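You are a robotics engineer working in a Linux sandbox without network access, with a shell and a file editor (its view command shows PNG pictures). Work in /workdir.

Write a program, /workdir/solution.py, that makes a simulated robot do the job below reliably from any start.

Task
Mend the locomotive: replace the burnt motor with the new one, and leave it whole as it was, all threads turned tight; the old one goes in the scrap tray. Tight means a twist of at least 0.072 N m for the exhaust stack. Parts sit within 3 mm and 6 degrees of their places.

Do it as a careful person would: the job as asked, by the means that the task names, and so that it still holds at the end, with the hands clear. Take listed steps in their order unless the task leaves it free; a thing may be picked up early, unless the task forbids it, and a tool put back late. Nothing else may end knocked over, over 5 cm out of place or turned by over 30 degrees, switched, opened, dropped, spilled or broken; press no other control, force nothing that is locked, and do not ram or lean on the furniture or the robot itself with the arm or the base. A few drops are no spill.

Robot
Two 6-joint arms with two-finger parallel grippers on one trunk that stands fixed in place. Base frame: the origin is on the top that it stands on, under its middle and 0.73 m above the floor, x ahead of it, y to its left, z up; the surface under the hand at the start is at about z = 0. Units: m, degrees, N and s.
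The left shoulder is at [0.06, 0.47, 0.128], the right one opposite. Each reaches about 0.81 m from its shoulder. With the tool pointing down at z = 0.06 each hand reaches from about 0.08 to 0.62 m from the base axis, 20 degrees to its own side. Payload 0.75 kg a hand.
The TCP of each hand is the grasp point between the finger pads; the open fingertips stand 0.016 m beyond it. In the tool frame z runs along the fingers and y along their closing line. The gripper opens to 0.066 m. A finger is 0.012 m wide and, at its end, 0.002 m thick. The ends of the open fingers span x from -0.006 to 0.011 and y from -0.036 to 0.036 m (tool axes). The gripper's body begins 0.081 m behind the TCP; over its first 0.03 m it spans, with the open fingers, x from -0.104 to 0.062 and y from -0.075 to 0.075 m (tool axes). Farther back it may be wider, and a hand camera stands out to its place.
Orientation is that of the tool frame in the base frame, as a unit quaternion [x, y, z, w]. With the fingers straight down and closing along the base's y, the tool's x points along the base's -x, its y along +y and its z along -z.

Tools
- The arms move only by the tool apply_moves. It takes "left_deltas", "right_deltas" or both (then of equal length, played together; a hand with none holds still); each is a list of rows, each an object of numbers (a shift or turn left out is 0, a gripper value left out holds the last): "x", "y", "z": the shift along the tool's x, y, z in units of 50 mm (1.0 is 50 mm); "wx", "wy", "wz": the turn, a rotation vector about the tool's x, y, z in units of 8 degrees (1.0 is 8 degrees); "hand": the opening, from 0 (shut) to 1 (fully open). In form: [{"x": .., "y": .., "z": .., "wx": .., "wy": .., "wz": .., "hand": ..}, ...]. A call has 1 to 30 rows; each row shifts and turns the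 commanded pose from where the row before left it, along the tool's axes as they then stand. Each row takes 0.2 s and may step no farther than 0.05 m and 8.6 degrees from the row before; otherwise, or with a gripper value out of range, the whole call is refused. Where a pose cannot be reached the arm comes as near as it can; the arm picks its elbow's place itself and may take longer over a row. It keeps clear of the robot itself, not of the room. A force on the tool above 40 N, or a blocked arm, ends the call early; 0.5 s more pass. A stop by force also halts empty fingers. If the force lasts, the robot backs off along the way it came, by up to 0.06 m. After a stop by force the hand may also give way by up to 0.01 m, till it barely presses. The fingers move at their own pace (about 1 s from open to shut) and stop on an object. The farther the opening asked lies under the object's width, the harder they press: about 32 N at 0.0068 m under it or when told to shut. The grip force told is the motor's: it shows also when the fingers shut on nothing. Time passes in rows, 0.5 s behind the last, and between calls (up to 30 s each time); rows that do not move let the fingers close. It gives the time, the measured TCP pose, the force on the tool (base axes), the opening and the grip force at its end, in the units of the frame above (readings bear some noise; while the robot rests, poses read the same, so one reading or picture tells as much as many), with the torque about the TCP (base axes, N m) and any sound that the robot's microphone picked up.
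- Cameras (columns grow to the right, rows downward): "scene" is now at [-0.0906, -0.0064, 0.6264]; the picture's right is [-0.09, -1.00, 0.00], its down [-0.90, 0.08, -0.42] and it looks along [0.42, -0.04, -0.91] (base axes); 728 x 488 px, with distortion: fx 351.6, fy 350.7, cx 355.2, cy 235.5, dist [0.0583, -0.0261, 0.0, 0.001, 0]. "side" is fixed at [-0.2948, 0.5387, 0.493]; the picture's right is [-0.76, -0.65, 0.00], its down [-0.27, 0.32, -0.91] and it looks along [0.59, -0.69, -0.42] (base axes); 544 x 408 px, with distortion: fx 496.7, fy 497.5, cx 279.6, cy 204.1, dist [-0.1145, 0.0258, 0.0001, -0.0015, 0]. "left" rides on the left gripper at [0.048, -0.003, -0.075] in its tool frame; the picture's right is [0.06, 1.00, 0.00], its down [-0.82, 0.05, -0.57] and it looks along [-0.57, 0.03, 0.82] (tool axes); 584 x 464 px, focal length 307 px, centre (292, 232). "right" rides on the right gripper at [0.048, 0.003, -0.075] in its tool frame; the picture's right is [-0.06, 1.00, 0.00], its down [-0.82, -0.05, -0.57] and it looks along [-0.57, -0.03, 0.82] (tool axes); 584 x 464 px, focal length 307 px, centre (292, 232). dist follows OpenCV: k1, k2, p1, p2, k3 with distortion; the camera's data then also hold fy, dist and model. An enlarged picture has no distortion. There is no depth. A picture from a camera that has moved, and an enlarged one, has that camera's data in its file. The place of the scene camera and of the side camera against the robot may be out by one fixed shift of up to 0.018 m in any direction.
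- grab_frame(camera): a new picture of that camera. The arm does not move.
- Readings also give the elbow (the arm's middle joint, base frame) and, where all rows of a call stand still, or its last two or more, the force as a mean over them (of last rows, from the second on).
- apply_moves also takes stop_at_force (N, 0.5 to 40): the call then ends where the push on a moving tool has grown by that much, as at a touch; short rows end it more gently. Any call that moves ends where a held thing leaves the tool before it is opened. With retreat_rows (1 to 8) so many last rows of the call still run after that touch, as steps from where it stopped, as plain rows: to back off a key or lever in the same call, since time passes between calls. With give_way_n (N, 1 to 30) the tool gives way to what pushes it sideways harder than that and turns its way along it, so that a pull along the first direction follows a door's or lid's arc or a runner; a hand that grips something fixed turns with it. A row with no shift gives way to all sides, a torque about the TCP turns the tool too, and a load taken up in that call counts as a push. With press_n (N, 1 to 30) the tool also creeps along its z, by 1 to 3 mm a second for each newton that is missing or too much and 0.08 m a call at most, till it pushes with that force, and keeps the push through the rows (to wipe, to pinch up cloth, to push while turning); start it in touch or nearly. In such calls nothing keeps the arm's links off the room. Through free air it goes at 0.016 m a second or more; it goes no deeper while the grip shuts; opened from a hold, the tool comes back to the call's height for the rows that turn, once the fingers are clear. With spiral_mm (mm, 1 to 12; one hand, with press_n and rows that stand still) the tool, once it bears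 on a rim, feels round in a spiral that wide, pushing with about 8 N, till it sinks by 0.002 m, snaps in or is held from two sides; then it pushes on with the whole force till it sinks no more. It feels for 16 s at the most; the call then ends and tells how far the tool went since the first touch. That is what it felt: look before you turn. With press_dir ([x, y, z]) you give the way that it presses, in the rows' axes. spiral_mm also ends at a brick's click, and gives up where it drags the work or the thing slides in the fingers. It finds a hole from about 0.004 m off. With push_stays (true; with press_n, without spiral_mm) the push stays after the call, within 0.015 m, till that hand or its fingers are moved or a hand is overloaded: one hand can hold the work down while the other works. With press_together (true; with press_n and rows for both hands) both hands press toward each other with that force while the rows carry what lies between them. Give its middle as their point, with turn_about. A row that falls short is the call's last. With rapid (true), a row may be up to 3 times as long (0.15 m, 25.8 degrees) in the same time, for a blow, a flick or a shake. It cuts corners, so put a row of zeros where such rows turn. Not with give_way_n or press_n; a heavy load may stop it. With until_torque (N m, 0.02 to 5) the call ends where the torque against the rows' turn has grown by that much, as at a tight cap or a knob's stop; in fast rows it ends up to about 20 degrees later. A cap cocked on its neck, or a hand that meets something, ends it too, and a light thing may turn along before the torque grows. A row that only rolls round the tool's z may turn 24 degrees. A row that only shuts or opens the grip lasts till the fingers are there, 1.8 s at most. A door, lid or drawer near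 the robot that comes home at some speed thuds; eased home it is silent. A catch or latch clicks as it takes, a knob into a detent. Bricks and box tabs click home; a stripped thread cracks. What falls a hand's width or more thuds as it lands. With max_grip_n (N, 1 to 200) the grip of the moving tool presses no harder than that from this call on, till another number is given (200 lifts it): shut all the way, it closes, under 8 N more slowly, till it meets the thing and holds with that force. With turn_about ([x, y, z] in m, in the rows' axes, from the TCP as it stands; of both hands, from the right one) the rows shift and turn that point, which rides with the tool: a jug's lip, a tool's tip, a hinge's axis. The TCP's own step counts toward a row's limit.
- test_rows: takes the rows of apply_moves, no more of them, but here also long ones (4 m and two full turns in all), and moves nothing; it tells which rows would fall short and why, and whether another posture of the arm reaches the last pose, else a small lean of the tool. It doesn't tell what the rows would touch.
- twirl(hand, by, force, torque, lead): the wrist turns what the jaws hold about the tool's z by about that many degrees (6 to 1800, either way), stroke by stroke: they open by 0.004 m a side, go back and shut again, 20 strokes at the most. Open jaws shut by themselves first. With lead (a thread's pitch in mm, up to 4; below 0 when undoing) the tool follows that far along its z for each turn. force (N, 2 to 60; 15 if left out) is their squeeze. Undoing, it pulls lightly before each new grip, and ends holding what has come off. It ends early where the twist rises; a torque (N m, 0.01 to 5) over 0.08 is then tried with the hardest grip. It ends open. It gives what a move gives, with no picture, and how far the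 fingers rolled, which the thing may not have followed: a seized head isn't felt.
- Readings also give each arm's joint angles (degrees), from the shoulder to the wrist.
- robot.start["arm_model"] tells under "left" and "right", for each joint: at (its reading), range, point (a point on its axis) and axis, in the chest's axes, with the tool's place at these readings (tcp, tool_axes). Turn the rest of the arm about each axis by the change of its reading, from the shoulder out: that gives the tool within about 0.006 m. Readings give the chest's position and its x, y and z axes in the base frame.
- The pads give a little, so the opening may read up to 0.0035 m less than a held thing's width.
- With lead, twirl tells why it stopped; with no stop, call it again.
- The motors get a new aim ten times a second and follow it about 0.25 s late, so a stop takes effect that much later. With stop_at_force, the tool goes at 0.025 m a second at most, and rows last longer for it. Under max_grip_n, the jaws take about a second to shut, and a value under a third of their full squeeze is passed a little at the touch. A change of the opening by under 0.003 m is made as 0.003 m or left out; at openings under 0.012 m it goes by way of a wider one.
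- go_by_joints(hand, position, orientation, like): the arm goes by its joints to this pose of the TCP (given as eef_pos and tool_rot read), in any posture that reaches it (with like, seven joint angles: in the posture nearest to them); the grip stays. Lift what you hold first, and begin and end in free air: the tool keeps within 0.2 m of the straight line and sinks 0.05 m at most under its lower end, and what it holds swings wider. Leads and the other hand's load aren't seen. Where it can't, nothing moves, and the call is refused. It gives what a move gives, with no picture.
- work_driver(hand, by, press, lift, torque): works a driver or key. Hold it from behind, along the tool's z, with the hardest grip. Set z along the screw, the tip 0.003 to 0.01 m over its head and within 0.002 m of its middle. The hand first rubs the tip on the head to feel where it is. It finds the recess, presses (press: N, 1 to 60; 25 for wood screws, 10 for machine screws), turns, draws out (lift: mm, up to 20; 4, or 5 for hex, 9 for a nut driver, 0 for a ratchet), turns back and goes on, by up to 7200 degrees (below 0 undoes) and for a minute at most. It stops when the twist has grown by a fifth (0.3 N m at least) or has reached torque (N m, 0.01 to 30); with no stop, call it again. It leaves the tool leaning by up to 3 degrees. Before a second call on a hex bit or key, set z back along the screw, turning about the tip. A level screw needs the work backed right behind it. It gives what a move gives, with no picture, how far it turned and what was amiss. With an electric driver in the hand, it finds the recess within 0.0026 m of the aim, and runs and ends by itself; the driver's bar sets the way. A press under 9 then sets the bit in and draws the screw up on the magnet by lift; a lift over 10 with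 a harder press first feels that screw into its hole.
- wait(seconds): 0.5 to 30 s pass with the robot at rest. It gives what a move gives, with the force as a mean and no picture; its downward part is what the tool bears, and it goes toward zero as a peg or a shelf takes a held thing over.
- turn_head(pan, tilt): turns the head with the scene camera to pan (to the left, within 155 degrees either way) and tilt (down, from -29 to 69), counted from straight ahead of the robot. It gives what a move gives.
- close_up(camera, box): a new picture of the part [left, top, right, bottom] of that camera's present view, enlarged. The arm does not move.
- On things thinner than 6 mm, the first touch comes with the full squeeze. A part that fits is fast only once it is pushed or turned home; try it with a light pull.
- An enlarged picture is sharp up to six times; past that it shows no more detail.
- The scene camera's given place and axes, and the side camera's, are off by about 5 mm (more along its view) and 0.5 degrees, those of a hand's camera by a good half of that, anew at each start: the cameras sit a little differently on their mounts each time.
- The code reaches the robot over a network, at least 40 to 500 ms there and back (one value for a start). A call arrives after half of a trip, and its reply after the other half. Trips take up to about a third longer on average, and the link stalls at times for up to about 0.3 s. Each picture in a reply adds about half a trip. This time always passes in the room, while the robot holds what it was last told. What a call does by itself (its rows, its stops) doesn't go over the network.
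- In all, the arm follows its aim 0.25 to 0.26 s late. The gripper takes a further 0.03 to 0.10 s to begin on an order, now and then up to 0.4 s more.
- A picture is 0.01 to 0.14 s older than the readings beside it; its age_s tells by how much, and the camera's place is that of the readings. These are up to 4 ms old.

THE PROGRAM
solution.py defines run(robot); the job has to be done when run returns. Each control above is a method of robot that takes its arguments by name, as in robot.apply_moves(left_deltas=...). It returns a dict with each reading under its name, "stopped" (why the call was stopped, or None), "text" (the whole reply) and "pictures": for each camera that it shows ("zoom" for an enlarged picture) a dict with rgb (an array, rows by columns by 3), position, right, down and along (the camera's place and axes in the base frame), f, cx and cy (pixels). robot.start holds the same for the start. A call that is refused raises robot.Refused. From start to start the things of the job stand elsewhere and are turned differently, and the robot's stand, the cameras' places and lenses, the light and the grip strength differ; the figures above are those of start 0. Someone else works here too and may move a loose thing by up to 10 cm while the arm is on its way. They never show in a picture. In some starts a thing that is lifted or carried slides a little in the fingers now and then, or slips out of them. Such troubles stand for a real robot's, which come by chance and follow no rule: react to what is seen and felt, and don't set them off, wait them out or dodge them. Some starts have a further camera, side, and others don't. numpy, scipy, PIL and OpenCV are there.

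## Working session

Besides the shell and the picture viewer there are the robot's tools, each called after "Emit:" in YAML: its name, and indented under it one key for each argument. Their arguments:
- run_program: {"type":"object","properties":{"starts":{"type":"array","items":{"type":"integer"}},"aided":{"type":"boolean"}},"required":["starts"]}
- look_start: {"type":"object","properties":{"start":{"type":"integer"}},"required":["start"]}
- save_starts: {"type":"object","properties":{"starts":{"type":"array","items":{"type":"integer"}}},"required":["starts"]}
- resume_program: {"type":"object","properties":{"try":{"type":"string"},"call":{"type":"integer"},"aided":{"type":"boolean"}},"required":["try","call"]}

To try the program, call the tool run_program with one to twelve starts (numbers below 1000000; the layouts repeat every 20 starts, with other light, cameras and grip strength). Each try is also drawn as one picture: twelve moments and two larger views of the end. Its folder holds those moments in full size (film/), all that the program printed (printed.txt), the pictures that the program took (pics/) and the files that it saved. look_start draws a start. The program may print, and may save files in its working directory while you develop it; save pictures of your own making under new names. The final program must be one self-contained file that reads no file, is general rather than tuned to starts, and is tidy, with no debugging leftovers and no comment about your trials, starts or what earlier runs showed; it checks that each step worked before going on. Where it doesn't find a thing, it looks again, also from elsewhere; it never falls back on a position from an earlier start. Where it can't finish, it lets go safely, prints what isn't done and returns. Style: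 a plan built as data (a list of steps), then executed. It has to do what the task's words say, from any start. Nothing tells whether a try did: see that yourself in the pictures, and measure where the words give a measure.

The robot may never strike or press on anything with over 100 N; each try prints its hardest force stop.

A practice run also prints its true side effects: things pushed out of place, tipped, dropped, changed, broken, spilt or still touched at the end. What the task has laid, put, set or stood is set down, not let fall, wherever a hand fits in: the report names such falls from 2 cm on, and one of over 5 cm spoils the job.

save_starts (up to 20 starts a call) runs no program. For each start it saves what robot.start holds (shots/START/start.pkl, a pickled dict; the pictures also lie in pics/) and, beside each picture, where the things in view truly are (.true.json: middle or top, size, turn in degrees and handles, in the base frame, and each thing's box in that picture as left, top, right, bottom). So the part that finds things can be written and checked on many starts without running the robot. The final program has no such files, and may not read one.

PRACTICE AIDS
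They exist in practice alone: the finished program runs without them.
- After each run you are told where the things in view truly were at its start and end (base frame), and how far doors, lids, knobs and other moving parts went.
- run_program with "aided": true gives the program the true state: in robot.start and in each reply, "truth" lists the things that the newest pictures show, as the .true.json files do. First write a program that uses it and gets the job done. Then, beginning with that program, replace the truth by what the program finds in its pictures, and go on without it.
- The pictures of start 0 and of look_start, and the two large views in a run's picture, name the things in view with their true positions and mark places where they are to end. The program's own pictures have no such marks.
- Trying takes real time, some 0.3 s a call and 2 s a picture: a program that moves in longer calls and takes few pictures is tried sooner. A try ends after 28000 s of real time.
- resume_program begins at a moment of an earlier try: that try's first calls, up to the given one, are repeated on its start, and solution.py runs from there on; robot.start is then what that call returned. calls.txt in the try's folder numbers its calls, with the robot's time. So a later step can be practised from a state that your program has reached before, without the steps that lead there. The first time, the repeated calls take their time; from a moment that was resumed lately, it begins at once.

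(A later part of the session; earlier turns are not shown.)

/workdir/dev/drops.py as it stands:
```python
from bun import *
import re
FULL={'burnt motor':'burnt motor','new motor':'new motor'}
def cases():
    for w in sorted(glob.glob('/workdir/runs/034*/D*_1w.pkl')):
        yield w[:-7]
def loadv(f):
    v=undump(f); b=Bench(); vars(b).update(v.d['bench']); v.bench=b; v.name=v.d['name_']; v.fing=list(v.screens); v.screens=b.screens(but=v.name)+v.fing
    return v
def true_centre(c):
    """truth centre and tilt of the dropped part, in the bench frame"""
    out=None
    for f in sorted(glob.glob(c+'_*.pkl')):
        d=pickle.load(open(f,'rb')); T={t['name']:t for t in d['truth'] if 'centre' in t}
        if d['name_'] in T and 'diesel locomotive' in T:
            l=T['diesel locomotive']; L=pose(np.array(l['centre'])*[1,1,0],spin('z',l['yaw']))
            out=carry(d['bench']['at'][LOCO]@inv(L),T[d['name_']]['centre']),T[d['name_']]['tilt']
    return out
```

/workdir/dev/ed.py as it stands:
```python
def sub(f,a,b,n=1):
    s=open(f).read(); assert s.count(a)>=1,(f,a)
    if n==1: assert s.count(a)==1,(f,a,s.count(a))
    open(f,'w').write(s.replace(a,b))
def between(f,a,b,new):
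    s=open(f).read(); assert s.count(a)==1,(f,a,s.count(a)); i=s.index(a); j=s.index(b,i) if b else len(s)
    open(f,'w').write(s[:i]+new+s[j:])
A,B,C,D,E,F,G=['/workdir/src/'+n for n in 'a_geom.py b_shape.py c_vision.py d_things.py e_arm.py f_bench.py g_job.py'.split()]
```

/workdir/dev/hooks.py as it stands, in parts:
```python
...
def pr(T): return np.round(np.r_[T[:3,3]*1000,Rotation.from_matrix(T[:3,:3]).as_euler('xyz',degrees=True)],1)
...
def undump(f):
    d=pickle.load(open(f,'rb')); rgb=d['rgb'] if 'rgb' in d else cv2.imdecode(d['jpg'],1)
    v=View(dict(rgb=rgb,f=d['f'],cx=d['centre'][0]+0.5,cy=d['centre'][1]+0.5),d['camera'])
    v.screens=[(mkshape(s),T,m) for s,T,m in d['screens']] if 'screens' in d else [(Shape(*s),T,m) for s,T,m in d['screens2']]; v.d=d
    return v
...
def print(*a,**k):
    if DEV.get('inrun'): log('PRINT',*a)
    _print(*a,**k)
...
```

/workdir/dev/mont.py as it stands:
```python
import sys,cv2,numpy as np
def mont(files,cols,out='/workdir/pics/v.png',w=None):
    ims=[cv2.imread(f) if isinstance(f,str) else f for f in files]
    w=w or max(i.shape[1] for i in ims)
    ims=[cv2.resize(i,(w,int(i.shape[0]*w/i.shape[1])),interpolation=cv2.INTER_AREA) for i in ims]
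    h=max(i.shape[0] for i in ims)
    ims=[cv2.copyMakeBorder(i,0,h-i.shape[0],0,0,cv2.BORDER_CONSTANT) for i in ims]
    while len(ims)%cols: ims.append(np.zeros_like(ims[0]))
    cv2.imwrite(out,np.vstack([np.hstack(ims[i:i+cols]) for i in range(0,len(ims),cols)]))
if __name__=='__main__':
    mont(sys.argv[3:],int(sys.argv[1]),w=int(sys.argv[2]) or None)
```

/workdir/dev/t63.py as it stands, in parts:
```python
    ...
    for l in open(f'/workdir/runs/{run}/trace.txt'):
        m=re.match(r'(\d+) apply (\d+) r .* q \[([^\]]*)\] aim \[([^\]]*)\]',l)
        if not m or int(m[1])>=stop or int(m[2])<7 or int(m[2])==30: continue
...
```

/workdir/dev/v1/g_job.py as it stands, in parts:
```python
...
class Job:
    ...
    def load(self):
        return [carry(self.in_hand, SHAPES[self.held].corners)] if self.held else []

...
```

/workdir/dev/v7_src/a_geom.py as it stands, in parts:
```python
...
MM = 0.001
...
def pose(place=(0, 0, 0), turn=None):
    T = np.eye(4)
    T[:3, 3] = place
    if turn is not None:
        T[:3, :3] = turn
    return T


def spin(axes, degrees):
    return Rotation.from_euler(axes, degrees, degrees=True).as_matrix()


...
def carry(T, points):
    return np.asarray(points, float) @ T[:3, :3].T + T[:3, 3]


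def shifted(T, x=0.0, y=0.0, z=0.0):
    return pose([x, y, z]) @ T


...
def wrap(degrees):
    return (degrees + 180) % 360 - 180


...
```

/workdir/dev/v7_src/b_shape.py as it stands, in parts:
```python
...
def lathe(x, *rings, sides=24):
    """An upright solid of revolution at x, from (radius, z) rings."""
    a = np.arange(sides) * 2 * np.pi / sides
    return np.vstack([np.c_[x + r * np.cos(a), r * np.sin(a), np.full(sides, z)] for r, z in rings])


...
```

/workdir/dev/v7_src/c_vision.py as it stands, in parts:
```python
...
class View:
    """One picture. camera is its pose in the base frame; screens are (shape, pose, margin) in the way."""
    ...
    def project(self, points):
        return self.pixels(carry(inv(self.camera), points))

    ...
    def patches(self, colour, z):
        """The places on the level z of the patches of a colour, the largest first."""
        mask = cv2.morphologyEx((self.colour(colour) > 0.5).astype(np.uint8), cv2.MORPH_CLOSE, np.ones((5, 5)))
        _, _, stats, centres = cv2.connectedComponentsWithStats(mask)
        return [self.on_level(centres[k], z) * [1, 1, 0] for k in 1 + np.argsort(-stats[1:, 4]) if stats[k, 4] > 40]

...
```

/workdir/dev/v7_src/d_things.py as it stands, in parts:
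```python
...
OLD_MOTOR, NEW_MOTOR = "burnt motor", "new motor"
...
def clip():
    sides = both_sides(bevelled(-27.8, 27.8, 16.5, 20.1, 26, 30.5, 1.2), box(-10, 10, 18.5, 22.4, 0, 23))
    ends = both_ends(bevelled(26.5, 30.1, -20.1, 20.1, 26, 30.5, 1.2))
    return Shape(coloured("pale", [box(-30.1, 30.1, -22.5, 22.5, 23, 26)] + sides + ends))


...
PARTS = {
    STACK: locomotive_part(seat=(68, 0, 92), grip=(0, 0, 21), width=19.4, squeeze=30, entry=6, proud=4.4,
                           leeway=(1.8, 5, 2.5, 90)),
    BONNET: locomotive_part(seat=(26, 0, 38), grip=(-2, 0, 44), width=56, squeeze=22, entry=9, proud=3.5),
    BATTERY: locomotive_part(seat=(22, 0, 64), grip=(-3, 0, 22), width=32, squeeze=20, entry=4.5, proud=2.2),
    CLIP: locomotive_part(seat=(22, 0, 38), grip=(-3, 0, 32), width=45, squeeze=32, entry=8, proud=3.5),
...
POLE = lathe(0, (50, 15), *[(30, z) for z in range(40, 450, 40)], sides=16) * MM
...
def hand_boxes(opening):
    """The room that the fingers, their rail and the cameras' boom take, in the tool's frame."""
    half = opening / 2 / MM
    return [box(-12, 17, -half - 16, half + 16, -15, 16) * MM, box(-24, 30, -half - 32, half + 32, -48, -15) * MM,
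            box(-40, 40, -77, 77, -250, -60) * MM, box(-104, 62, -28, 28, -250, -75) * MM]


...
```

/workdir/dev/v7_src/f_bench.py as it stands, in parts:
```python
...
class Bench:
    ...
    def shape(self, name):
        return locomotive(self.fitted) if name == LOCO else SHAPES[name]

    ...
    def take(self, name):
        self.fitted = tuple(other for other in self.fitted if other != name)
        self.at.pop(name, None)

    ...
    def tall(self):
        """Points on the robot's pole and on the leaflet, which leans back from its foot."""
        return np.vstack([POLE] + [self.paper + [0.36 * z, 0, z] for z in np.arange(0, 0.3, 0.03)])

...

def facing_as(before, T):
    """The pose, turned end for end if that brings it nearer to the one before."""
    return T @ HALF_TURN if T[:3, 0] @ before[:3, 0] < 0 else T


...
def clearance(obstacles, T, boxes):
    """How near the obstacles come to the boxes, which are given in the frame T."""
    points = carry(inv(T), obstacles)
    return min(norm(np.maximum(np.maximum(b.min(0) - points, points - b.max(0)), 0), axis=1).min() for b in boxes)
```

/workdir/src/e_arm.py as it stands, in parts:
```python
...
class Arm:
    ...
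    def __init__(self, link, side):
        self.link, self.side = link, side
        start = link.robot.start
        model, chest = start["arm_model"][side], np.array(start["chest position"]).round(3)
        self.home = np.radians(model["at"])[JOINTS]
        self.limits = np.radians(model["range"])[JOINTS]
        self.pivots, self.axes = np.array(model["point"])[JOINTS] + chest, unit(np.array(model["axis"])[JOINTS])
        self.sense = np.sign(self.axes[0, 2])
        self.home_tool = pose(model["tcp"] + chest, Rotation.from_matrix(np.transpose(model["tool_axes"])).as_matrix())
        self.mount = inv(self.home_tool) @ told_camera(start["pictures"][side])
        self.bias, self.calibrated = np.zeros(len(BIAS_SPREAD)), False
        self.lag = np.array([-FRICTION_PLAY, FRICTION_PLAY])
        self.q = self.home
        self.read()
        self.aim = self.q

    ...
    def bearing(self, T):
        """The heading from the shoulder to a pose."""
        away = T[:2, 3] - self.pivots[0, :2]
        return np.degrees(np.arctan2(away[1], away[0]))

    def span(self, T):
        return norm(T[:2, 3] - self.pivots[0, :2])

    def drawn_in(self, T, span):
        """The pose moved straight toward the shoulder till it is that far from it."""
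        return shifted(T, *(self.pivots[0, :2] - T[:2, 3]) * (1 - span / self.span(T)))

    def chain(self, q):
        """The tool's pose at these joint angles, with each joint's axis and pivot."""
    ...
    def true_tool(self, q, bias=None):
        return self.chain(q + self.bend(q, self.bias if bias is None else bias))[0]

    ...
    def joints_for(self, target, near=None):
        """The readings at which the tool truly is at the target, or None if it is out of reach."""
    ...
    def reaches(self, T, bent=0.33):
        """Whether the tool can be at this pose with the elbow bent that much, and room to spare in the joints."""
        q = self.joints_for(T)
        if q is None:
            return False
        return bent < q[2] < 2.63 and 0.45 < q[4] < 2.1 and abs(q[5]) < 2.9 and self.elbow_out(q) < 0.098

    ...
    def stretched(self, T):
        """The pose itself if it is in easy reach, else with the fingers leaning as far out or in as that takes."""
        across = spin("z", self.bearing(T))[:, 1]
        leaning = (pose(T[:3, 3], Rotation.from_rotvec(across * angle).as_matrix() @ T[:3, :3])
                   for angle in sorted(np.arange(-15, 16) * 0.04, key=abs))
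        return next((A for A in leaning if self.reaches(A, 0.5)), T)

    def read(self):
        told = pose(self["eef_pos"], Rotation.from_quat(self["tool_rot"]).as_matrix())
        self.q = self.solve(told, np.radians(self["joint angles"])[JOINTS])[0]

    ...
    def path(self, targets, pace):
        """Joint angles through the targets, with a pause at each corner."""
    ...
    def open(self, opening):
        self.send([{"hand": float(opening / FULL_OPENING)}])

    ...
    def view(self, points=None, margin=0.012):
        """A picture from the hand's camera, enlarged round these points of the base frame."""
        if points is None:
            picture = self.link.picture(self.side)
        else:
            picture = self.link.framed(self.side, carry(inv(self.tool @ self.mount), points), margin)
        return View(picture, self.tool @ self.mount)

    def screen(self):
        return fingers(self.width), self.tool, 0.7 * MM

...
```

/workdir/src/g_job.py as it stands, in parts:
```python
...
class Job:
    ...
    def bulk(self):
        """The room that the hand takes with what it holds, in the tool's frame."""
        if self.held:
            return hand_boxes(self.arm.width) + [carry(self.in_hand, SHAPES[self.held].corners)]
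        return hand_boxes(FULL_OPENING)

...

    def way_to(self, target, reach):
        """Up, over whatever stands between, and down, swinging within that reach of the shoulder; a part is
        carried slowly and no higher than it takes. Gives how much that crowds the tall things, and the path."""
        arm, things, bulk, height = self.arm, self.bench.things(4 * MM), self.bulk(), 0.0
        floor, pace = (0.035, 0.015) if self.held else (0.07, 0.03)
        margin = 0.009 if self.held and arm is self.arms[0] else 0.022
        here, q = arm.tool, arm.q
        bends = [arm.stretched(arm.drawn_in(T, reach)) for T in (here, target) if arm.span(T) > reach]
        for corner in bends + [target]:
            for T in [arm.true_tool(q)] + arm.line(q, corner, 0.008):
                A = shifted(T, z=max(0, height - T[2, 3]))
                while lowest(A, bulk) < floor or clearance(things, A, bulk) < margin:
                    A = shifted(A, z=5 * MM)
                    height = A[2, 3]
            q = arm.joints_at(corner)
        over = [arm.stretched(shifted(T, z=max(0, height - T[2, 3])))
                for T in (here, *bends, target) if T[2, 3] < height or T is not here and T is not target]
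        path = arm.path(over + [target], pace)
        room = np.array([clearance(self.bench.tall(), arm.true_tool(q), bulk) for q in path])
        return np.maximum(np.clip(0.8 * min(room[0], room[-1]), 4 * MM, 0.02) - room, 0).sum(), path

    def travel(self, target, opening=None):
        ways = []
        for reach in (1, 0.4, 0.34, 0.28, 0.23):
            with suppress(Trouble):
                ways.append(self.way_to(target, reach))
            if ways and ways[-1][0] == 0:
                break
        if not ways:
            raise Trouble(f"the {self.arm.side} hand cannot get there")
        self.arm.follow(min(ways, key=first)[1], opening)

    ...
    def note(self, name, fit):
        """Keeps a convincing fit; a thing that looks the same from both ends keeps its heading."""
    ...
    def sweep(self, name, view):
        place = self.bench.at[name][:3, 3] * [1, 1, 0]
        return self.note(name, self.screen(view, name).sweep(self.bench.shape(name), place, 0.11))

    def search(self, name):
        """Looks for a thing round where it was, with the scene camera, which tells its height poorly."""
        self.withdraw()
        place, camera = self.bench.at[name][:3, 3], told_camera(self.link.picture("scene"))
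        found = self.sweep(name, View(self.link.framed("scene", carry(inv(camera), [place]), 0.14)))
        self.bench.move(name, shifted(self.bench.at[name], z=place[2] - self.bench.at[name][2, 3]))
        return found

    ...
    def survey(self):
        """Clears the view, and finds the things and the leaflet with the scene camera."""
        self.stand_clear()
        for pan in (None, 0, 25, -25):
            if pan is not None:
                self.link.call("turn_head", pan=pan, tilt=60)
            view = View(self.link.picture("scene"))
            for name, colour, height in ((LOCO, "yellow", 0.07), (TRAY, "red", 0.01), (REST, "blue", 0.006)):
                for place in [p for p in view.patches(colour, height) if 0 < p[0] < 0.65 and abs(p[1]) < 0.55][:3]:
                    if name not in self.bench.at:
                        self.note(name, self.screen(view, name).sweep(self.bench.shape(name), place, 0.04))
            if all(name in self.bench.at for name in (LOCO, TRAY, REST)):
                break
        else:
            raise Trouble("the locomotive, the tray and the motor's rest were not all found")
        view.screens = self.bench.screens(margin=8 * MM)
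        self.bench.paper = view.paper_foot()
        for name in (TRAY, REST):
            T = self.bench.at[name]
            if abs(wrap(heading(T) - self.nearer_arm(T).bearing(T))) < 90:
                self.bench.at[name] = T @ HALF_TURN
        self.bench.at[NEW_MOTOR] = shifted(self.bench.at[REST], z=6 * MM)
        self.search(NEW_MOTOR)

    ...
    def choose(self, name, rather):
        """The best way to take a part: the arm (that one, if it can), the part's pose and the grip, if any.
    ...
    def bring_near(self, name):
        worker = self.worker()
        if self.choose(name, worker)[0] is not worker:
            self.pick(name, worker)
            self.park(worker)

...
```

View /workdir/pics/v.png

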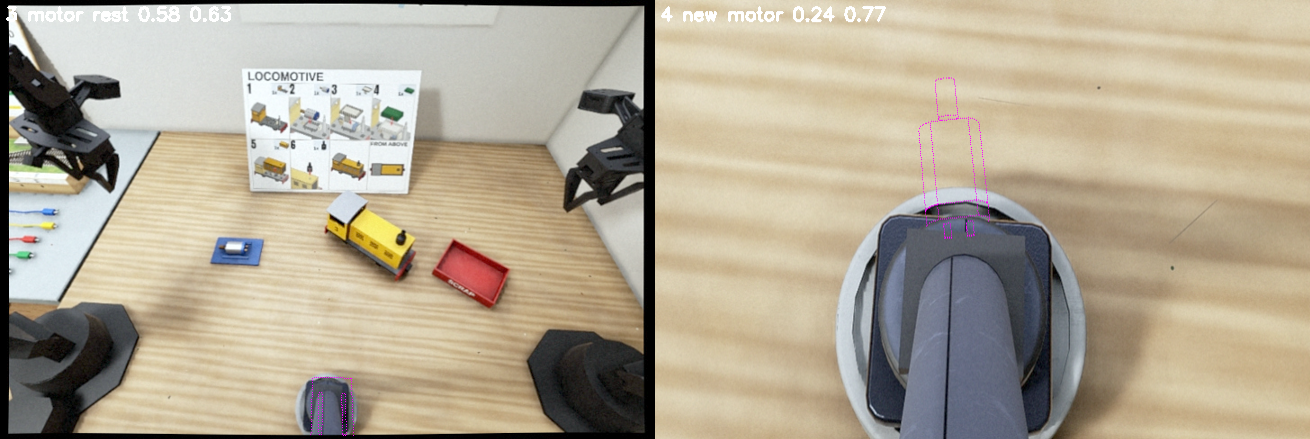

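```bash
cd /workdir/dev; cat fake.py | head -60; cat lib.py | head -30; cat bun.py | head -30
```

```text
from drops import *
def fakejob(start):
    class R:
        class Refused(Exception): pass
    r=R(); r.start=pickle.load(open(f'/workdir/shots/{start}/start.pkl','rb'))
    return Job(r)
import os,glob
os.environ['OMP_NUM_THREADS']='1'; os.environ['OPENBLAS_NUM_THREADS']='1'
for f in sorted(glob.glob('/workdir/src/*.py'))+['/workdir/dev/hooks.py']: exec(compile(open(f).read(),f,'exec'))
DEV['quiet']=True
from mont import mont
from lib import *
def epts(m,eye,step):
    front=np.r_[m.planes[:,:3]@eye+m.planes[:,3]>0,True]
    a,b=front[m.edges[:,2]],front[m.edges[:,3]]
    edges=m.edges[(a!=b)|(a&b&m.sharp)]
    A,B=m.corners[edges[:,0]],m.corners[edges[:,1]]
    length=norm(unit(A-eye)-unit(B-eye),axis=1)/step+1e-9
    ends=np.cumsum(length); u=np.arange(0.5,length.sum()); k=np.searchsorted(ends,u)
    t=1-(ends[k]-u)/length[k]
    return edges[k,:2],t,A[k]+(B-A)[k]*t[:,None],unit(B-A)[k]
def bundle(geom,par,free,views,radii,sig=3.0):
    par=dict(par); nf=len(free); N=nf+6*len(views)
    flat=lambda g: np.vstack([p for _,p in g[0]]+list(g[1]))*MM
    for R in radii:
        cache={}; st=[]
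        for i,o in enumerate(views):
            a=o.get('args',())
            if a not in cache:
                m=Shape(*geom(par,*a)); cache[a]=(m,[(flat(geom({**par,k:par[k]+0.01},*a))-m.corners)/0.01 for k in free])
            m,dV=cache[a]; v,T=o['v'],o['T']; o['m']=m
            e,t,P,D=epts(m,carry(inv(T),v.camera[:3,3]),3/v.f); ok=v.shows(m,T,P); e,t,P,D=e[ok],t[ok],P[ok],D[ok]
            L=inv(v.camera)@T; C=carry(L,P); uv=v.pixels(C); n=unit(v.pixels(carry(L,P+0.1*MM*D))-uv)[:,::-1]*[-1,1]
            d,w=v.nearest_edges(uv,n,R); r=-d
            g=np.c_[n*v.f/C[:,2:],-(n*C[:,:2]).sum(1)*v.f/C[:,2]**2]@L[:3,:3]
            J=np.zeros((len(e),N)); k=nf+6*i; J[:,k:k+6]=np.c_[g,np.cross(P,g)]
            for j in range(nf): J[:,j]=((dV[j][e[:,0]]*(1-t[:,None])+dV[j][e[:,1]]*t[:,None])*g).sum(1)
            st.append((J,r,w)); good=(w>0.3)&(abs(r)<1); o['q']=(round(good.mean(),2),round(float(np.sqrt(np.mean(r[good]**2))),2))
        J,r,w=[np.concatenate(x) for x in zip(*st)]; x=np.zeros(N)
        pri=np.r_[np.full(nf,1/sig**2),np.concatenate([np.repeat(1/np.array(o.get('prior',(0.01,0.1)))**2,3) for o in views])]
        for it in range(6):
```

```bash
cd /workdir/dev; cat > rp62.py <<'E'
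from lib import *
def offline(folder,k):
    st=pickle.load(open(f'/workdir/runs/{folder}/S0.pkl','rb'))['start']; d=pickle.load(open(f'/workdir/runs/{folder}/S{k}.pkl','rb'))
    class R:
        start=st
        class Refused(Exception): pass
    job=Job(R())
    for a,v in zip(job.arms,d['arms']): vars(a).update(v)
    job.arm=job.arms[d['arm']]; vars(job.bench).update(d['bench']); vars(job).update(d['rest'])
    return job
if __name__=='__main__':
    job=offline('046_start62',7); a=job.arm
    a.q=np.radians([86.2,55.1,35.9,3,90.7,-98.9]); job.link.reading=dict(job.link.reading); job.link.reading['right_gripper_width']=0.027
    job.held=NEW_MOTOR; job.in_hand=inv(PARTS[NEW_MOTOR].grip.pose); job.width=0.028; job.bench.take(NEW_MOTOR)
    print({k:pr(T) for k,T in job.bench.at.items()}); print(job.bench.paper[::6,:2].round(2).T)
    T=pose([0.35,-0.44,0],spin('z',-30))@inv(job.in_hand); T=shifted(T,z=0.009)
    print(pr(a.tool))
    for reach in (1,0.4,0.34,0.28,0.23):
        try: c,path=job.way_to(T,reach)
        except Trouble as t: print(reach,t); continue
        b=job.bulk()
        print(reach,round(c*1000,1),len(path))
        print('   pole',np.array([clearance(POLE,a.true_tool(q),b) for q in path]).__mul__(1000).round().astype(int).tolist())
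        print('   tall',np.array([clearance(job.bench.tall(),a.true_tool(q),b) for q in path]).__mul__(1000).round().astype(int).tolist())
E
python3 rp62.py
```

```text
{'locomotive': array([199.4, -70.8,   0. ,  -0. ,   0.1, -72.3]), 'scrap tray': array([ 167.1, -294.6,    0.3,   -0.1,   -0.2,  -91.7]), 'motor rest': array([121.3, 216.4,   0. ,   0. ,   0. ,  89.8]), 'exhaust stack': array([  96.4, -143.3,   -0.5,   -1.5,    0.6,   30. ]), 'engine bonnet': array([  21.8, -188.8,   -1.5,   -0.5,   -2. ,  -60.1]), 'battery pack': array([ 287.9, -248.2,    0.8,   -0.9,    1.2,    0.2]), 'motor clip': array([ 286.5, -352.1,    0.9,   -1.7,    1.4,  -30.3]), 'burnt motor': array([ 165.9, -306.2,    4.5,   -0.4,    0.2,  -91.4])}
[[ 0.49  0.49  0.37  0.36  0.36  0.35  0.35  0.35  0.35  0.35  0.57  0.57  0.57  0.57  0.57]
 [-0.45 -0.39 -0.33 -0.27 -0.21 -0.15 -0.09 -0.03  0.03  0.09  0.15  0.21  0.27  0.33  0.39]]
[  95.8  113.6   47.6 -178.6    0.8   -0.6]
1 337.8 59
   pole [36, 34, 32, 31, 30, 29, 27, 22, 22, 19, 19, 26, 36, 49, 62, 77, 92, 106, 120, 134, 148, 161, 174, 187, 199, 211, 223, 234, 246, 257, 268, 279, 290, 301, 311, 320, 330, 339, 347, 356, 364, 372, 379, 386, 393, 400, 406, 412, 418, 423, 423, 423, 423, 423, 423, 423, 421, 418, 414]
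   tall [36, 34, 32, 31, 30, 29, 27, 22, 22, 19, 19, 26, 36, 49, 62, 77, 92, 106, 98, 85, 74, 64, 54, 44, 35, 26, 18, 12, 5, 3, 3, 2, 0, 0, 0, 0, 0, 0, 0, 0, 0, 0, 0, 0, 5, 17, 30, 43, 56, 68, 68, 64, 63, 59, 57, 55, 52, 50, 47]
0.4 256.9 62
   pole [36, 34, 32, 31, 30, 29, 26, 24, 24, 12, 0, 0, 0, 0, 0, 0, 0, 0, 0, 0, 1, 14, 14, 17, 25, 37, 51, 66, 83, 99, 116, 132, 149, 165, 181, 197, 212, 227, 242, 256, 271, 285, 298, 311, 324, 337, 349, 360, 372, 383, 393, 404, 413, 423, 423, 423, 423, 423, 423, 422, 418, 414]
   tall [36, 34, 32, 31, 30, 29, 26, 24, 24, 12, 0, 0, 0, 0, 0, 0, 0, 0, 0, 0, 1, 14, 14, 17, 25, 37, 51, 66, 83, 99, 116, 128, 116, 104, 93, 82, 74, 67, 57, 49, 44, 39, 33, 28, 24, 22, 18, 15, 13, 18, 30, 41, 53, 65, 65, 63, 60, 58, 55, 52, 50, 47]
0.34 234.7 60
   pole [36, 34, 32, 31, 30, 29, 29, 18, 5, 0, 0, 0, 0, 0, 0, 0, 0, 0, 4, 16, 18, 23, 30, 40, 40, 54, 70, 84, 92, 103, 116, 129, 143, 158, 173, 188, 203, 218, 234, 249, 264, 279, 293, 307, 321, 335, 349, 362, 375, 387, 400, 411, 423, 423, 423, 423, 423, 421, 417, 414]
   tall [36, 34, 32, 31, 30, 29, 29, 18, 5, 0, 0, 0, 0, 0, 0, 0, 0, 0, 4, 16, 18, 23, 30, 40, 40, 54, 70, 84, 92, 103, 116, 129, 141, 128, 116, 105, 97, 86, 75, 66, 59, 51, 43, 37, 30, 24, 18, 14, 13, 26, 37, 50, 63, 63, 59, 57, 54, 52, 50, 47]
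0.28 208.5 60
   pole [36, 35, 34, 33, 32, 32, 28, 14, 0, 0, 0, 0, 0, 0, 0, 0, 0, 6, 16, 18, 24, 31, 42, 53, 65, 78, 91, 91, 98, 108, 120, 132, 147, 155, 166, 177, 190, 203, 216, 230, 245, 260, 274, 289, 304, 319, 334, 348, 363, 377, 391, 405, 418, 418, 423, 423, 423, 422, 418, 414]
   tall [36, 35, 34, 33, 32, 32, 28, 14, 0, 0, 0, 0, 0, 0, 0, 0, 0, 6, 16, 18, 24, 31, 42, 53, 65, 78, 91, 91, 98, 108, 120, 132, 147, 155, 155, 144, 131, 119, 107, 96, 85, 75, 65, 56, 48, 39, 31, 23, 18, 27, 37, 50, 63, 63, 57, 57, 55, 52, 50, 47]
0.23 203.1 61
   pole [36, 35, 34, 33, 32, 32, 27, 13, 0, 0, 0, 0, 0, 0, 0, 0, 0, 9, 16, 18, 26, 34, 46, 57, 70, 83, 97, 111, 125, 139, 139, 144, 152, 162, 174, 188, 202, 213, 225, 237, 250, 264, 278, 293, 308, 323, 338, 353, 367, 382, 396, 396, 402, 409, 416, 423, 423, 423, 422, 418, 414]
   tall [36, 35, 34, 33, 32, 32, 27, 13, 0, 0, 0, 0, 0, 0, 0, 0, 0, 9, 16, 18, 26, 34, 46, 57, 70, 83, 97, 111, 125, 139, 139, 144, 152, 162, 174, 186, 173, 160, 147, 134, 123, 112, 102, 92, 83, 74, 68, 67, 72, 81, 93, 93, 84, 75, 66, 57, 57, 55, 52, 50, 47]
```

```bash
cd /workdir/dev; cat > body.py <<'E'
from rp62 import *
import re
job=offline('046_start67',0); a=job.arms[0]
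sh=a.pivots[0]; print(a.pivots.round(3))
def col(r,z1): return carry(pose(sh*[1,1,0]),lathe(0,*[(r,z) for z in range(0,z1+1,10)],sides=24)*MM)
axis=np.c_[np.full(17,sh[0]),np.full(17,sh[1]),np.arange(17)*0.01]
def info(q):
    T,ax,pv=a.chain(np.radians(q)); b=hand_boxes(0.05)
    return np.array([clearance(axis,T,[x]) for x in b])*1000,(pv[4]-sh*[1,1,0])*1000,norm(pv[4]-pv[1])*1000
ev=[];ok=[]
for f in glob.glob('/workdir/runs/0[34]*/trace.txt'):
    log_=open(f.replace('trace','log')).read()
    bad={int(m) for m in re.findall(r"\[(\d+)\] TEXT apply_moves .*would meet the robot's body",log_)}
    for l in open(f):
        m=re.search(r' q \[([^\]]*)\] aim',l)
        if not m or l.split()[3]!='r': continue
        q=np.array(m[1].split(),float); n=int(l.split()[0])
        if n in bad: ev.append((f.split('/')[-2],n,q))
        elif q[2]>125 and not any(0<=n-k<5 for k in bad): ok.append((f.split('/')[-2],n,q))
for e in sorted(ev,key=lambda e:e[:2]): print(e[0],e[1],e[2],*[np.round(x) for x in info(e[2])])
print(len(ok))
ok=ok[::3]
r=sorted([(info(e[2])[0].min(),)+e for e in ok],key=first)
for e in r[:15]: print('OK',e[1],e[2],e[3],*[np.round(x) for x in info(e[3])])
E
python3 body.py
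```

```text
[[ 0.06 -0.47  0.08]
 [ 0.06 -0.47  0.13]
 [ 0.07 -0.46  0.43]
 [ 0.22 -0.35  0.51]
 [ 0.29 -0.3   0.55]
 [ 0.29 -0.3   0.44]]
039_start51 377 [104.6   8.5  61.7 -18.9  69.2  43.1] [519. 490. 450. 459.] [-97. 373. 518.] 548.0
039_start51 379 [104.7   8.6  61.6 -18.8  69.4  42.7] [519. 490. 450. 459.] [-98. 373. 517.] 548.0
039_start51 383 [102.1  24.7  37.2  -6.4  75.7  21.1] [583. 556. 508. 501.] [-93. 434. 517.] 590.0
039_start51 388 [107.2  -0.8  51.2 -13.   43.6  24.8] [629. 594. 465. 458.] [-85. 274. 620.] 569.0
039_start51 423 [117.1  33.3  36.9  20.   40.2  27.4] [686. 648. 486. 490.] [-226.  442.  448.] 591.0
039_start51 424 [117.1  33.3  36.8  19.9  40.3  27.4] [686. 648. 487. 490.] [-226.  442.  448.] 591.0
039_start51 509 [91.6 33.3 50.5  5.7 98.8 -9.8] [482. 471. 469. 453.] [-14. 513. 378.] 571.0
039_start51 512 [91.6 33.5 50.4  5.7 98.8 -9.7] [483. 472. 469. 453.] [-14. 513. 377.] 571.0
039_start51 515 [91.6 33.5 50.3  5.7 98.8 -9.7] [483. 472. 470. 454.] [-14. 513. 378.] 571.0
039_start51 518 [91.6 33.6 50.3  5.7 98.8 -9.7] [483. 472. 470. 454.] [-14. 514. 377.] 571.0
039_start51 521 [91.6 33.6 50.2  5.7 98.8 -9.7] [484. 473. 470. 454.] [-14. 514. 377.] 571.0
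039_start51 524 [91.7 33.7 50.2  5.7 98.8 -9.7] [484. 473. 470. 454.] [-15. 514. 376.] 571.0
039_start51 527 [91.7 33.7 50.2  5.8 98.9 -9.7] [483. 472. 470. 454.] [-15. 514. 376.] 571.0
039_start51 531 [91.7 33.8 50.2  5.7 98.9 -9.7] [483. 472. 470. 454.] [-15. 515. 376.] 571.0
039_start51 569 [ 77.7 -31.8 161.6  -8.1  37.3  20.4] [147. 126.  91.  69.] [ 26. 120. 222.] 155.0
042_start58 148 [ 23.1 -29.9 158.1  53.2  49.5  79.9] [184. 150.  70.  93.] [127.  54. 232.] 173.0
042_start58 163 [ 34.1 -31.2 159.   46.6  37.8  91.4] [189. 156.  71.  82.] [110.  74. 232.] 168.0
042_start58 178 [ 23.1 -31.8 158.8  53.2  48.4  79.7] [183. 149.  66.  91.] [121.  52. 234.] 169.0
042_start58 193 [ 24.7 -32.7 159.2  52.9  47.3  81.3] [184. 149.  65.  87.] [117.  54. 234.] 167.0
042_start58 208 [ 36.2 -27.7 157.7  40.9  38.2  96.4] [184. 153.  78.  87.] [115.  84. 229.] 175.0
042_start58 223 [ 24.5 -32.8 159.1  52.9  48.6  81.2] [182. 148.  65.  87.] [118.  54. 235.] 168.0
042_start58 238 [ 34.4 -27.6 157.5  41.9  39.8  95.3] [183. 152.  79.  88.] [119.  81. 229.] 176.0
046_start67 350 [133.2 -14.6 139.9 -22.6  87.6 152.7] [103.  93.  88. 126.] [-155.  165.  260.] 262.0
046_start67 366 [141.8 -19.9 144.1 -25.3  86.8 -32.1] [ 96.  80.  69. 117.] [-159.  125.  262.] 242.0
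046_start67 370 [142.1 -19.3 144.1 -25.3  86.8 -31.9] [ 95.  80.  69. 117.] [-160.  125.  260.] 242.0
046_start67 379 [132.1 -14.3 139.8 -21.7  85.8 151.9] [106.  96.  91. 126.] [-153.  169.  259.] 263.0
6155
OK 039_start51 566 [ 78.1 -31.7 157.8  -7.   40.6  20.8] [159. 138. 105.  84.] [ 28. 132. 238.] 174.0
OK 046_start67 386 [118.5 -21.  133.8   0.8  95.5  88.8] [ 86.  89. 112. 152.] [-107.  197.  313.] 291.0
OK 039_start51 563 [ 78.3 -31.7 155.9  -6.5  42.1  20.9] [165. 144. 112.  91.] [ 29. 138. 246.] 184.0
OK 046_start69 504 [  81.7  -18.7  138.4    1.6   80.8 -124.8] [108. 100.  94. 129.] [ 32. 218. 283.] 270.0
OK 035_start9 636 [  41.9   11.   156.2   67.5   66.4 -161.4] [169. 135.  94. 141.] [136. 122. 119.] 182.0
OK 039_start42 167 [113.4  -1.2 153.4 -89.1  35.1 -49.5] [256. 222.  96. 122.] [-77. 177. 164.] 196.0
OK 046_start67 344 [ 81.8 -18.6 130.5   0.8  97.  -76.2] [ 97. 100. 126. 164.] [ 34. 237. 319.] 306.0
OK 035_start9 633 [  42.2    9.4  156.1   67.6   66.4 -161.2] [171. 137.  97. 144.] [135. 123. 124.] 183.0
OK 039_start42 170 [113.6  -0.6 153.4 -89.2  35.3 -50. ] [256. 221.  97. 121.] [-77. 177. 162.] 196.0
OK 035_start4 781 [100.3 -11.2 149.  -13.5  53.6 -31.9] [125. 109.  97. 123.] [-36. 198. 212.] 218.0
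OK 039_start42 173 [113.6  -0.5 153.4 -89.3  35.3 -50.3] [256. 222.  97. 121.] [-77. 177. 162.] 196.0
OK 046_start67 360 [  76.1  -19.5  132.3    0.4   93.8 -104.2] [ 98.  97. 118. 159.] [ 56. 226. 314.] 298.0
OK 035_start9 639 [  41.7   11.6  155.7   69.2   66.9 -162.2] [175. 141.  98. 145.] [138. 123. 117.] 185.0
OK 035_start9 630 [  42.1    8.1  156.1   67.8   66.4 -161.5] [173. 139.  99. 147.] [136. 123. 128.] 183.0
OK 035_start9 624 [  42.2    4.9  156.1   67.7   66.3 -161.2] [176. 143. 100. 149.] [135. 123. 138.] 183.0
```

```bash
cd /workdir/dev; python3 - <<'E'
from ed import *
sub(E,'''        self.sense = np.sign(self.axes[0, 2])
''','''        self.sense = np.sign(self.axes[0, 2])
        self.column = np.linspace(self.pivots[0] * [1, 1, 0], self.pivots[1] + 0.03 * Z, 9)
''')
sub(E,'''        """Whether the tool can be at this pose with the elbow bent that much, and room to spare in the joints."""
        q = self.joints_for(T)
        if q is None:
            return False
''','''        """Whether the tool can be at this pose, clear of the arm's foot, with the elbow bent that much and room
        to spare in the joints."""
        q = self.joints_for(T)
        if q is None or clearance(self.column, T, hand_boxes(0)[2:]) < 0.095:
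            return False
''')
sub(E,'''    def drawn_in(self, T, span):
        """The pose moved straight toward the shoulder till it is that far from it."""
        return shifted(T, *(self.pivots[0, :2] - T[:2, 3]) * (1 - span / self.span(T)))
''','''    def drawn_in(self, T, span, swing_by=0.0):
        """The pose moved straight toward the shoulder till it is that far from it, and swung so far round it."""
        shoulder, T = pose(self.pivots[0]), shifted(T, *(self.pivots[0, :2] - T[:2, 3]) * (1 - span / self.span(T)))
        return shoulder @ pose(turn=spin("z", swing_by)) @ inv(shoulder) @ T
''')
sub(G,'''    def way_to(self, target, reach):
        """Up, over whatever stands between, and down, swinging within that reach of the shoulder; a part is
        carried slowly and no higher than it takes. Gives how much that crowds the tall things, and the path."""
''','''    def way_to(self, target, reach, share):
        """Up, over whatever stands between, and down, swinging within that reach of the shoulder but for that
        share of the swing at each end; a part is carried slowly and no higher than it takes.
        Gives how much that crowds the tall things, and the path."""
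''')
sub(G,'''        here, q = arm.tool, arm.q
        bends = [arm.stretched(arm.drawn_in(T, reach)) for T in (here, target) if arm.span(T) > reach]
''','''        here, q = arm.tool, arm.q
        lead = share * wrap(arm.bearing(target) - arm.bearing(here))
        bends = [arm.stretched(arm.drawn_in(T, reach, by))
                 for T, by in ((here, lead), (target, -lead)) if arm.span(T) > reach]
''')
sub(G,'''        for reach in (1, 0.4, 0.34, 0.28, 0.23):
            with suppress(Trouble):
                ways.append(self.way_to(target, reach))
''','''        for share, reach in [(0, 1), *product((0, 0.2, 0.4), (0.4, 0.34, 0.28, 0.23))]:
            with suppress(Trouble):
                ways.append(self.way_to(target, reach, share))
''')
sub(G,'''                for place in [p for p in view.patches(colour, height) if 0 < p[0] < 0.65 and abs(p[1]) < 0.55][:3]:
                    if name not in self.bench.at:
                        self.note(name, self.screen(view, name).sweep(self.bench.shape(name), place, 0.04))
''','''                places = [place for place in view.patches(colour, height) if on_table(place)][:4]
                if places and name not in self.bench.at:
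                    fits = [self.screen(view, name).sweep(self.bench.shape(name), place, 0.04) for place in places]
                    self.note(name, max(fits, key=evidence))
''')
sub(F,'''def facing_as(before, T):
''','''def on_table(place):
    """Whether a place is on the table before the robot, and off the foot of its pole."""
    return 0 < place[0] < 0.65 and abs(place[1]) < 0.55 and norm(place) > 0.09


def facing_as(before, T):
''')
sub(G,'''        if self.choose(name, worker)[0] is not worker:
''','''        arm, _, grip = self.choose(name, worker)
        if arm is not worker or not grip:
''')
E
sed -i 's/for reach in (1,0.4,0.34,0.28,0.23):/for share,reach in [(0, 1), *product((0, 0.2, 0.4), (0.4, 0.34, 0.28, 0.23))]:/; s/job.way_to(T,reach)/job.way_to(T,reach,share)/; s/print(reach,round/print(share,reach,round/; /print(.   pole/d' rp62.py; sed -i "s/for a,v in zip(job.arms,d\['arms'\]): vars(a).update(v)/for a,v in zip(job.arms,d['arms']): vars(a).update(v)/" rp62.py; time python3 rp62.py | cut -c1-260
```

```text
{'locomotive': array([199.4, -70.8,   0. ,  -0. ,   0.1, -72.3]), 'scrap tray': array([ 167.1, -294.6,    0.3,   -0.1,   -0.2,  -91.7]), 'motor rest': array([121.3, 216.4,   0. ,   0. ,   0. ,  89.8]), 'exhaust stack': array([  96.4, -143.3,   -0.5,   -1.5,   
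[[ 0.49  0.49  0.37  0.36  0.36  0.35  0.35  0.35  0.35  0.35  0.57  0.57  0.57  0.57  0.57]
 [-0.45 -0.39 -0.33 -0.27 -0.21 -0.15 -0.09 -0.03  0.03  0.09  0.15  0.21  0.27  0.33  0.39]]
[  95.8  113.6   47.6 -178.6    0.8   -0.6]
0 1 337.8 59
   tall [36, 34, 32, 31, 30, 29, 27, 22, 22, 19, 19, 26, 36, 49, 62, 77, 92, 106, 98, 85, 74, 64, 54, 44, 35, 26, 18, 12, 5, 3, 3, 2, 0, 0, 0, 0, 0, 0, 0, 0, 0, 0, 0, 0, 5, 17, 30, 43, 56, 68, 68, 64, 63, 59, 57, 55, 52, 50, 47]
0 0.4 256.9 62
   tall [36, 34, 32, 31, 30, 29, 26, 24, 24, 12, 0, 0, 0, 0, 0, 0, 0, 0, 0, 0, 1, 14, 14, 17, 25, 37, 51, 66, 83, 99, 116, 128, 116, 104, 93, 82, 74, 67, 57, 49, 44, 39, 33, 28, 24, 22, 18, 15, 13, 18, 30, 41, 53, 65, 65, 63, 60, 58, 55, 52, 50, 47]
0 0.34 234.7 60
   tall [36, 34, 32, 31, 30, 29, 29, 18, 5, 0, 0, 0, 0, 0, 0, 0, 0, 0, 4, 16, 18, 23, 30, 40, 40, 54, 70, 84, 92, 103, 116, 129, 141, 128, 116, 105, 97, 86, 75, 66, 59, 51, 43, 37, 30, 24, 18, 14, 13, 26, 37, 50, 63, 63, 59, 57, 54, 52, 50, 47]
0 0.28 208.5 60
   tall [36, 35, 34, 33, 32, 32, 28, 14, 0, 0, 0, 0, 0, 0, 0, 0, 0, 6, 16, 18, 24, 31, 42, 53, 65, 78, 91, 91, 98, 108, 120, 132, 147, 155, 155, 144, 131, 119, 107, 96, 85, 75, 65, 56, 48, 39, 31, 23, 18, 27, 37, 50, 63, 63, 57, 57, 55, 52, 50, 47]
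0 0.23 203.1 61
   tall [36, 35, 34, 33, 32, 32, 27, 13, 0, 0, 0, 0, 0, 0, 0, 0, 0, 9, 16, 18, 26, 34, 46, 57, 70, 83, 97, 111, 125, 139, 139, 144, 152, 162, 174, 186, 173, 160, 147, 134, 123, 112, 102, 92, 83, 74, 68, 67, 72, 81, 93, 93, 84, 75, 66, 57, 57, 55, 52, 50, 47]
0.2 0.4 130.4 61
   tall [36, 34, 32, 31, 30, 29, 27, 22, 22, 15, 9, 6, 4, 4, 9, 15, 22, 30, 37, 44, 52, 59, 66, 73, 80, 80, 97, 114, 120, 108, 97, 86, 75, 66, 57, 50, 44, 37, 34, 28, 23, 18, 15, 12, 10, 8, 7, 19, 31, 43, 55, 68, 68, 64, 63, 59, 57, 55, 52, 50, 47]
0.2 0.34 125.8 61
   tall [36, 34, 32, 31, 30, 29, 27, 22, 22, 13, 6, 1, 0, 0, 0, 5, 11, 18, 24, 30, 36, 42, 50, 59, 68, 77, 86, 96, 96, 112, 127, 138, 126, 114, 102, 91, 81, 72, 66, 59, 52, 46, 39, 33, 28, 23, 19, 21, 32, 43, 55, 68, 68, 64, 63, 59, 57, 55, 52, 50, 47]
0.2 0.28 158.3 64
   tall [36, 34, 32, 31, 30, 29, 27, 22, 22, 12, 4, 0, 0, 0, 0, 0, 4, 9, 14, 20, 26, 36, 45, 55, 66, 78, 89, 100, 111, 123, 134, 134, 145, 156, 162, 150, 139, 129, 119, 109, 99, 90, 81, 73, 66, 60, 57, 52, 52, 45, 39, 39, 47, 57, 68, 68, 64, 63, 59, 57, 55, 52
0.2 0.23 183.4 67
   tall [36, 34, 32, 31, 30, 29, 27, 22, 22, 12, 3, 0, 0, 0, 0, 0, 0, 2, 7, 12, 20, 29, 39, 51, 62, 74, 85, 97, 108, 119, 130, 141, 152, 163, 163, 172, 182, 181, 172, 162, 153, 143, 135, 127, 119, 113, 108, 104, 99, 95, 95, 82, 71, 63, 59, 60, 63, 68, 68, 64, 
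0.4 0.4 168.3 61
   tall [36, 34, 32, 31, 30, 29, 27, 22, 22, 18, 16, 17, 22, 28, 37, 46, 55, 66, 76, 87, 97, 107, 107, 99, 91, 83, 77, 71, 65, 60, 56, 56, 47, 40, 31, 24, 17, 16, 11, 7, 3, 3, 0, 0, 0, 0, 5, 17, 29, 42, 55, 68, 68, 64, 63, 59, 57, 55, 52, 50, 47]
0.4 0.34 42.6 61
   tall [36, 34, 32, 31, 30, 29, 27, 22, 22, 16, 12, 11, 14, 19, 27, 35, 45, 54, 64, 73, 83, 92, 102, 111, 117, 112, 107, 102, 98, 95, 92, 89, 87, 87, 77, 68, 60, 56, 50, 44, 37, 32, 26, 22, 18, 15, 13, 22, 33, 44, 56, 68, 68, 64, 63, 59, 57, 55, 52, 50, 47]
0.4 0.28 51.4 67
   tall [36, 34, 32, 31, 30, 29, 27, 22, 22, 15, 9, 6, 7, 13, 19, 28, 37, 46, 55, 64, 73, 81, 90, 98, 107, 116, 125, 128, 126, 123, 122, 121, 120, 121, 123, 123, 120, 117, 114, 112, 109, 104, 99, 95, 91, 86, 86, 78, 69, 62, 54, 52, 45, 37, 36, 44, 55, 68, 68, 
0.4 0.23 75.3 69
   tall [36, 34, 32, 31, 30, 29, 27, 22, 22, 13, 7, 2, 2, 7, 14, 22, 31, 39, 48, 56, 64, 72, 80, 89, 98, 108, 117, 126, 135, 143, 143, 142, 142, 144, 148, 150, 153, 153, 150, 148, 147, 146, 142, 138, 134, 131, 127, 124, 124, 112, 102, 92, 85, 75, 63, 53, 48, 5
real	0m7.283s
user	0m6.887s
sys	0m0.128s
```

```bash
cd /workdir/dev; python3 - <<'E'
from ed import *
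sub(G,'''        return np.maximum(np.clip(0.8 * min(room[0], room[-1]), 4 * MM, 0.02) - room, 0).sum(), path
''','''        return norm(np.maximum(np.clip(0.8 * min(room[0], room[-1]), 4 * MM, 0.02) - room, 0)), path
''')
E
cat > casts.py <<'E'
from lib import *
import re
rows=[]
for f in sorted(glob.glob('/workdir/shots/*/start.pkl')):
    s=pickle.load(open(f,'rb')); p=s['pictures']['scene']; v=View(p)
    def med(pts): 
        u,w=v.project(np.array(pts)).round().astype(int).T; ok=(u>0)&(u<v.size[0])&(w>0)&(w<v.size[1]); return np.median(v.image[w[ok],u[ok]],axis=0)
    t=med([(x,y,0) for x in np.arange(0.05,0.15,0.01) for y in np.arange(-0.2,0.2,0.02)])
    rows.append((f.split('/')[-2],*t))
for f in sorted(glob.glob('/workdir/runs/0[34]*/L001.pkl')):
    v=undump(f)
    if v.size[0]<700: continue
    u,w=v.project(np.array([(x,y,0) for x in np.arange(0.05,0.15,0.01) for y in np.arange(-0.2,0.2,0.02)])).round().astype(int).T
    ok=(w<v.size[1])
    rows.append((f.split('/')[-2],*np.median(v.image[w[ok],u[ok]],axis=0)))
a=np.array([r[1:] for r in rows]); print(len(a))
for n,x in (('r',a[:,0]),('g/r',a[:,1]/a[:,0]),('b/r',a[:,2]/a[:,0])):
    print(n,np.percentile(x,[0,5,25,50,75,95,100]).round(2),rows[x.argmin()][0],rows[x.argmax()][0])
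print([r for r in rows if r[0]=='046_start70'])
E
python3 casts.py
```

```text
104
r [118.25 156.06 177.62 194.44 205.83 222.72 243.88] 039_start45 035_start3
g/r [0.69 0.77 0.81 0.84 0.86 0.89 0.92] 3 038_start108
b/r [0.42 0.49 0.56 0.59 0.63 0.67 0.72] 3 038_start108
[('046_start70', np.float32(200.69308), np.float32(182.19885), np.float32(143.23712))]
```

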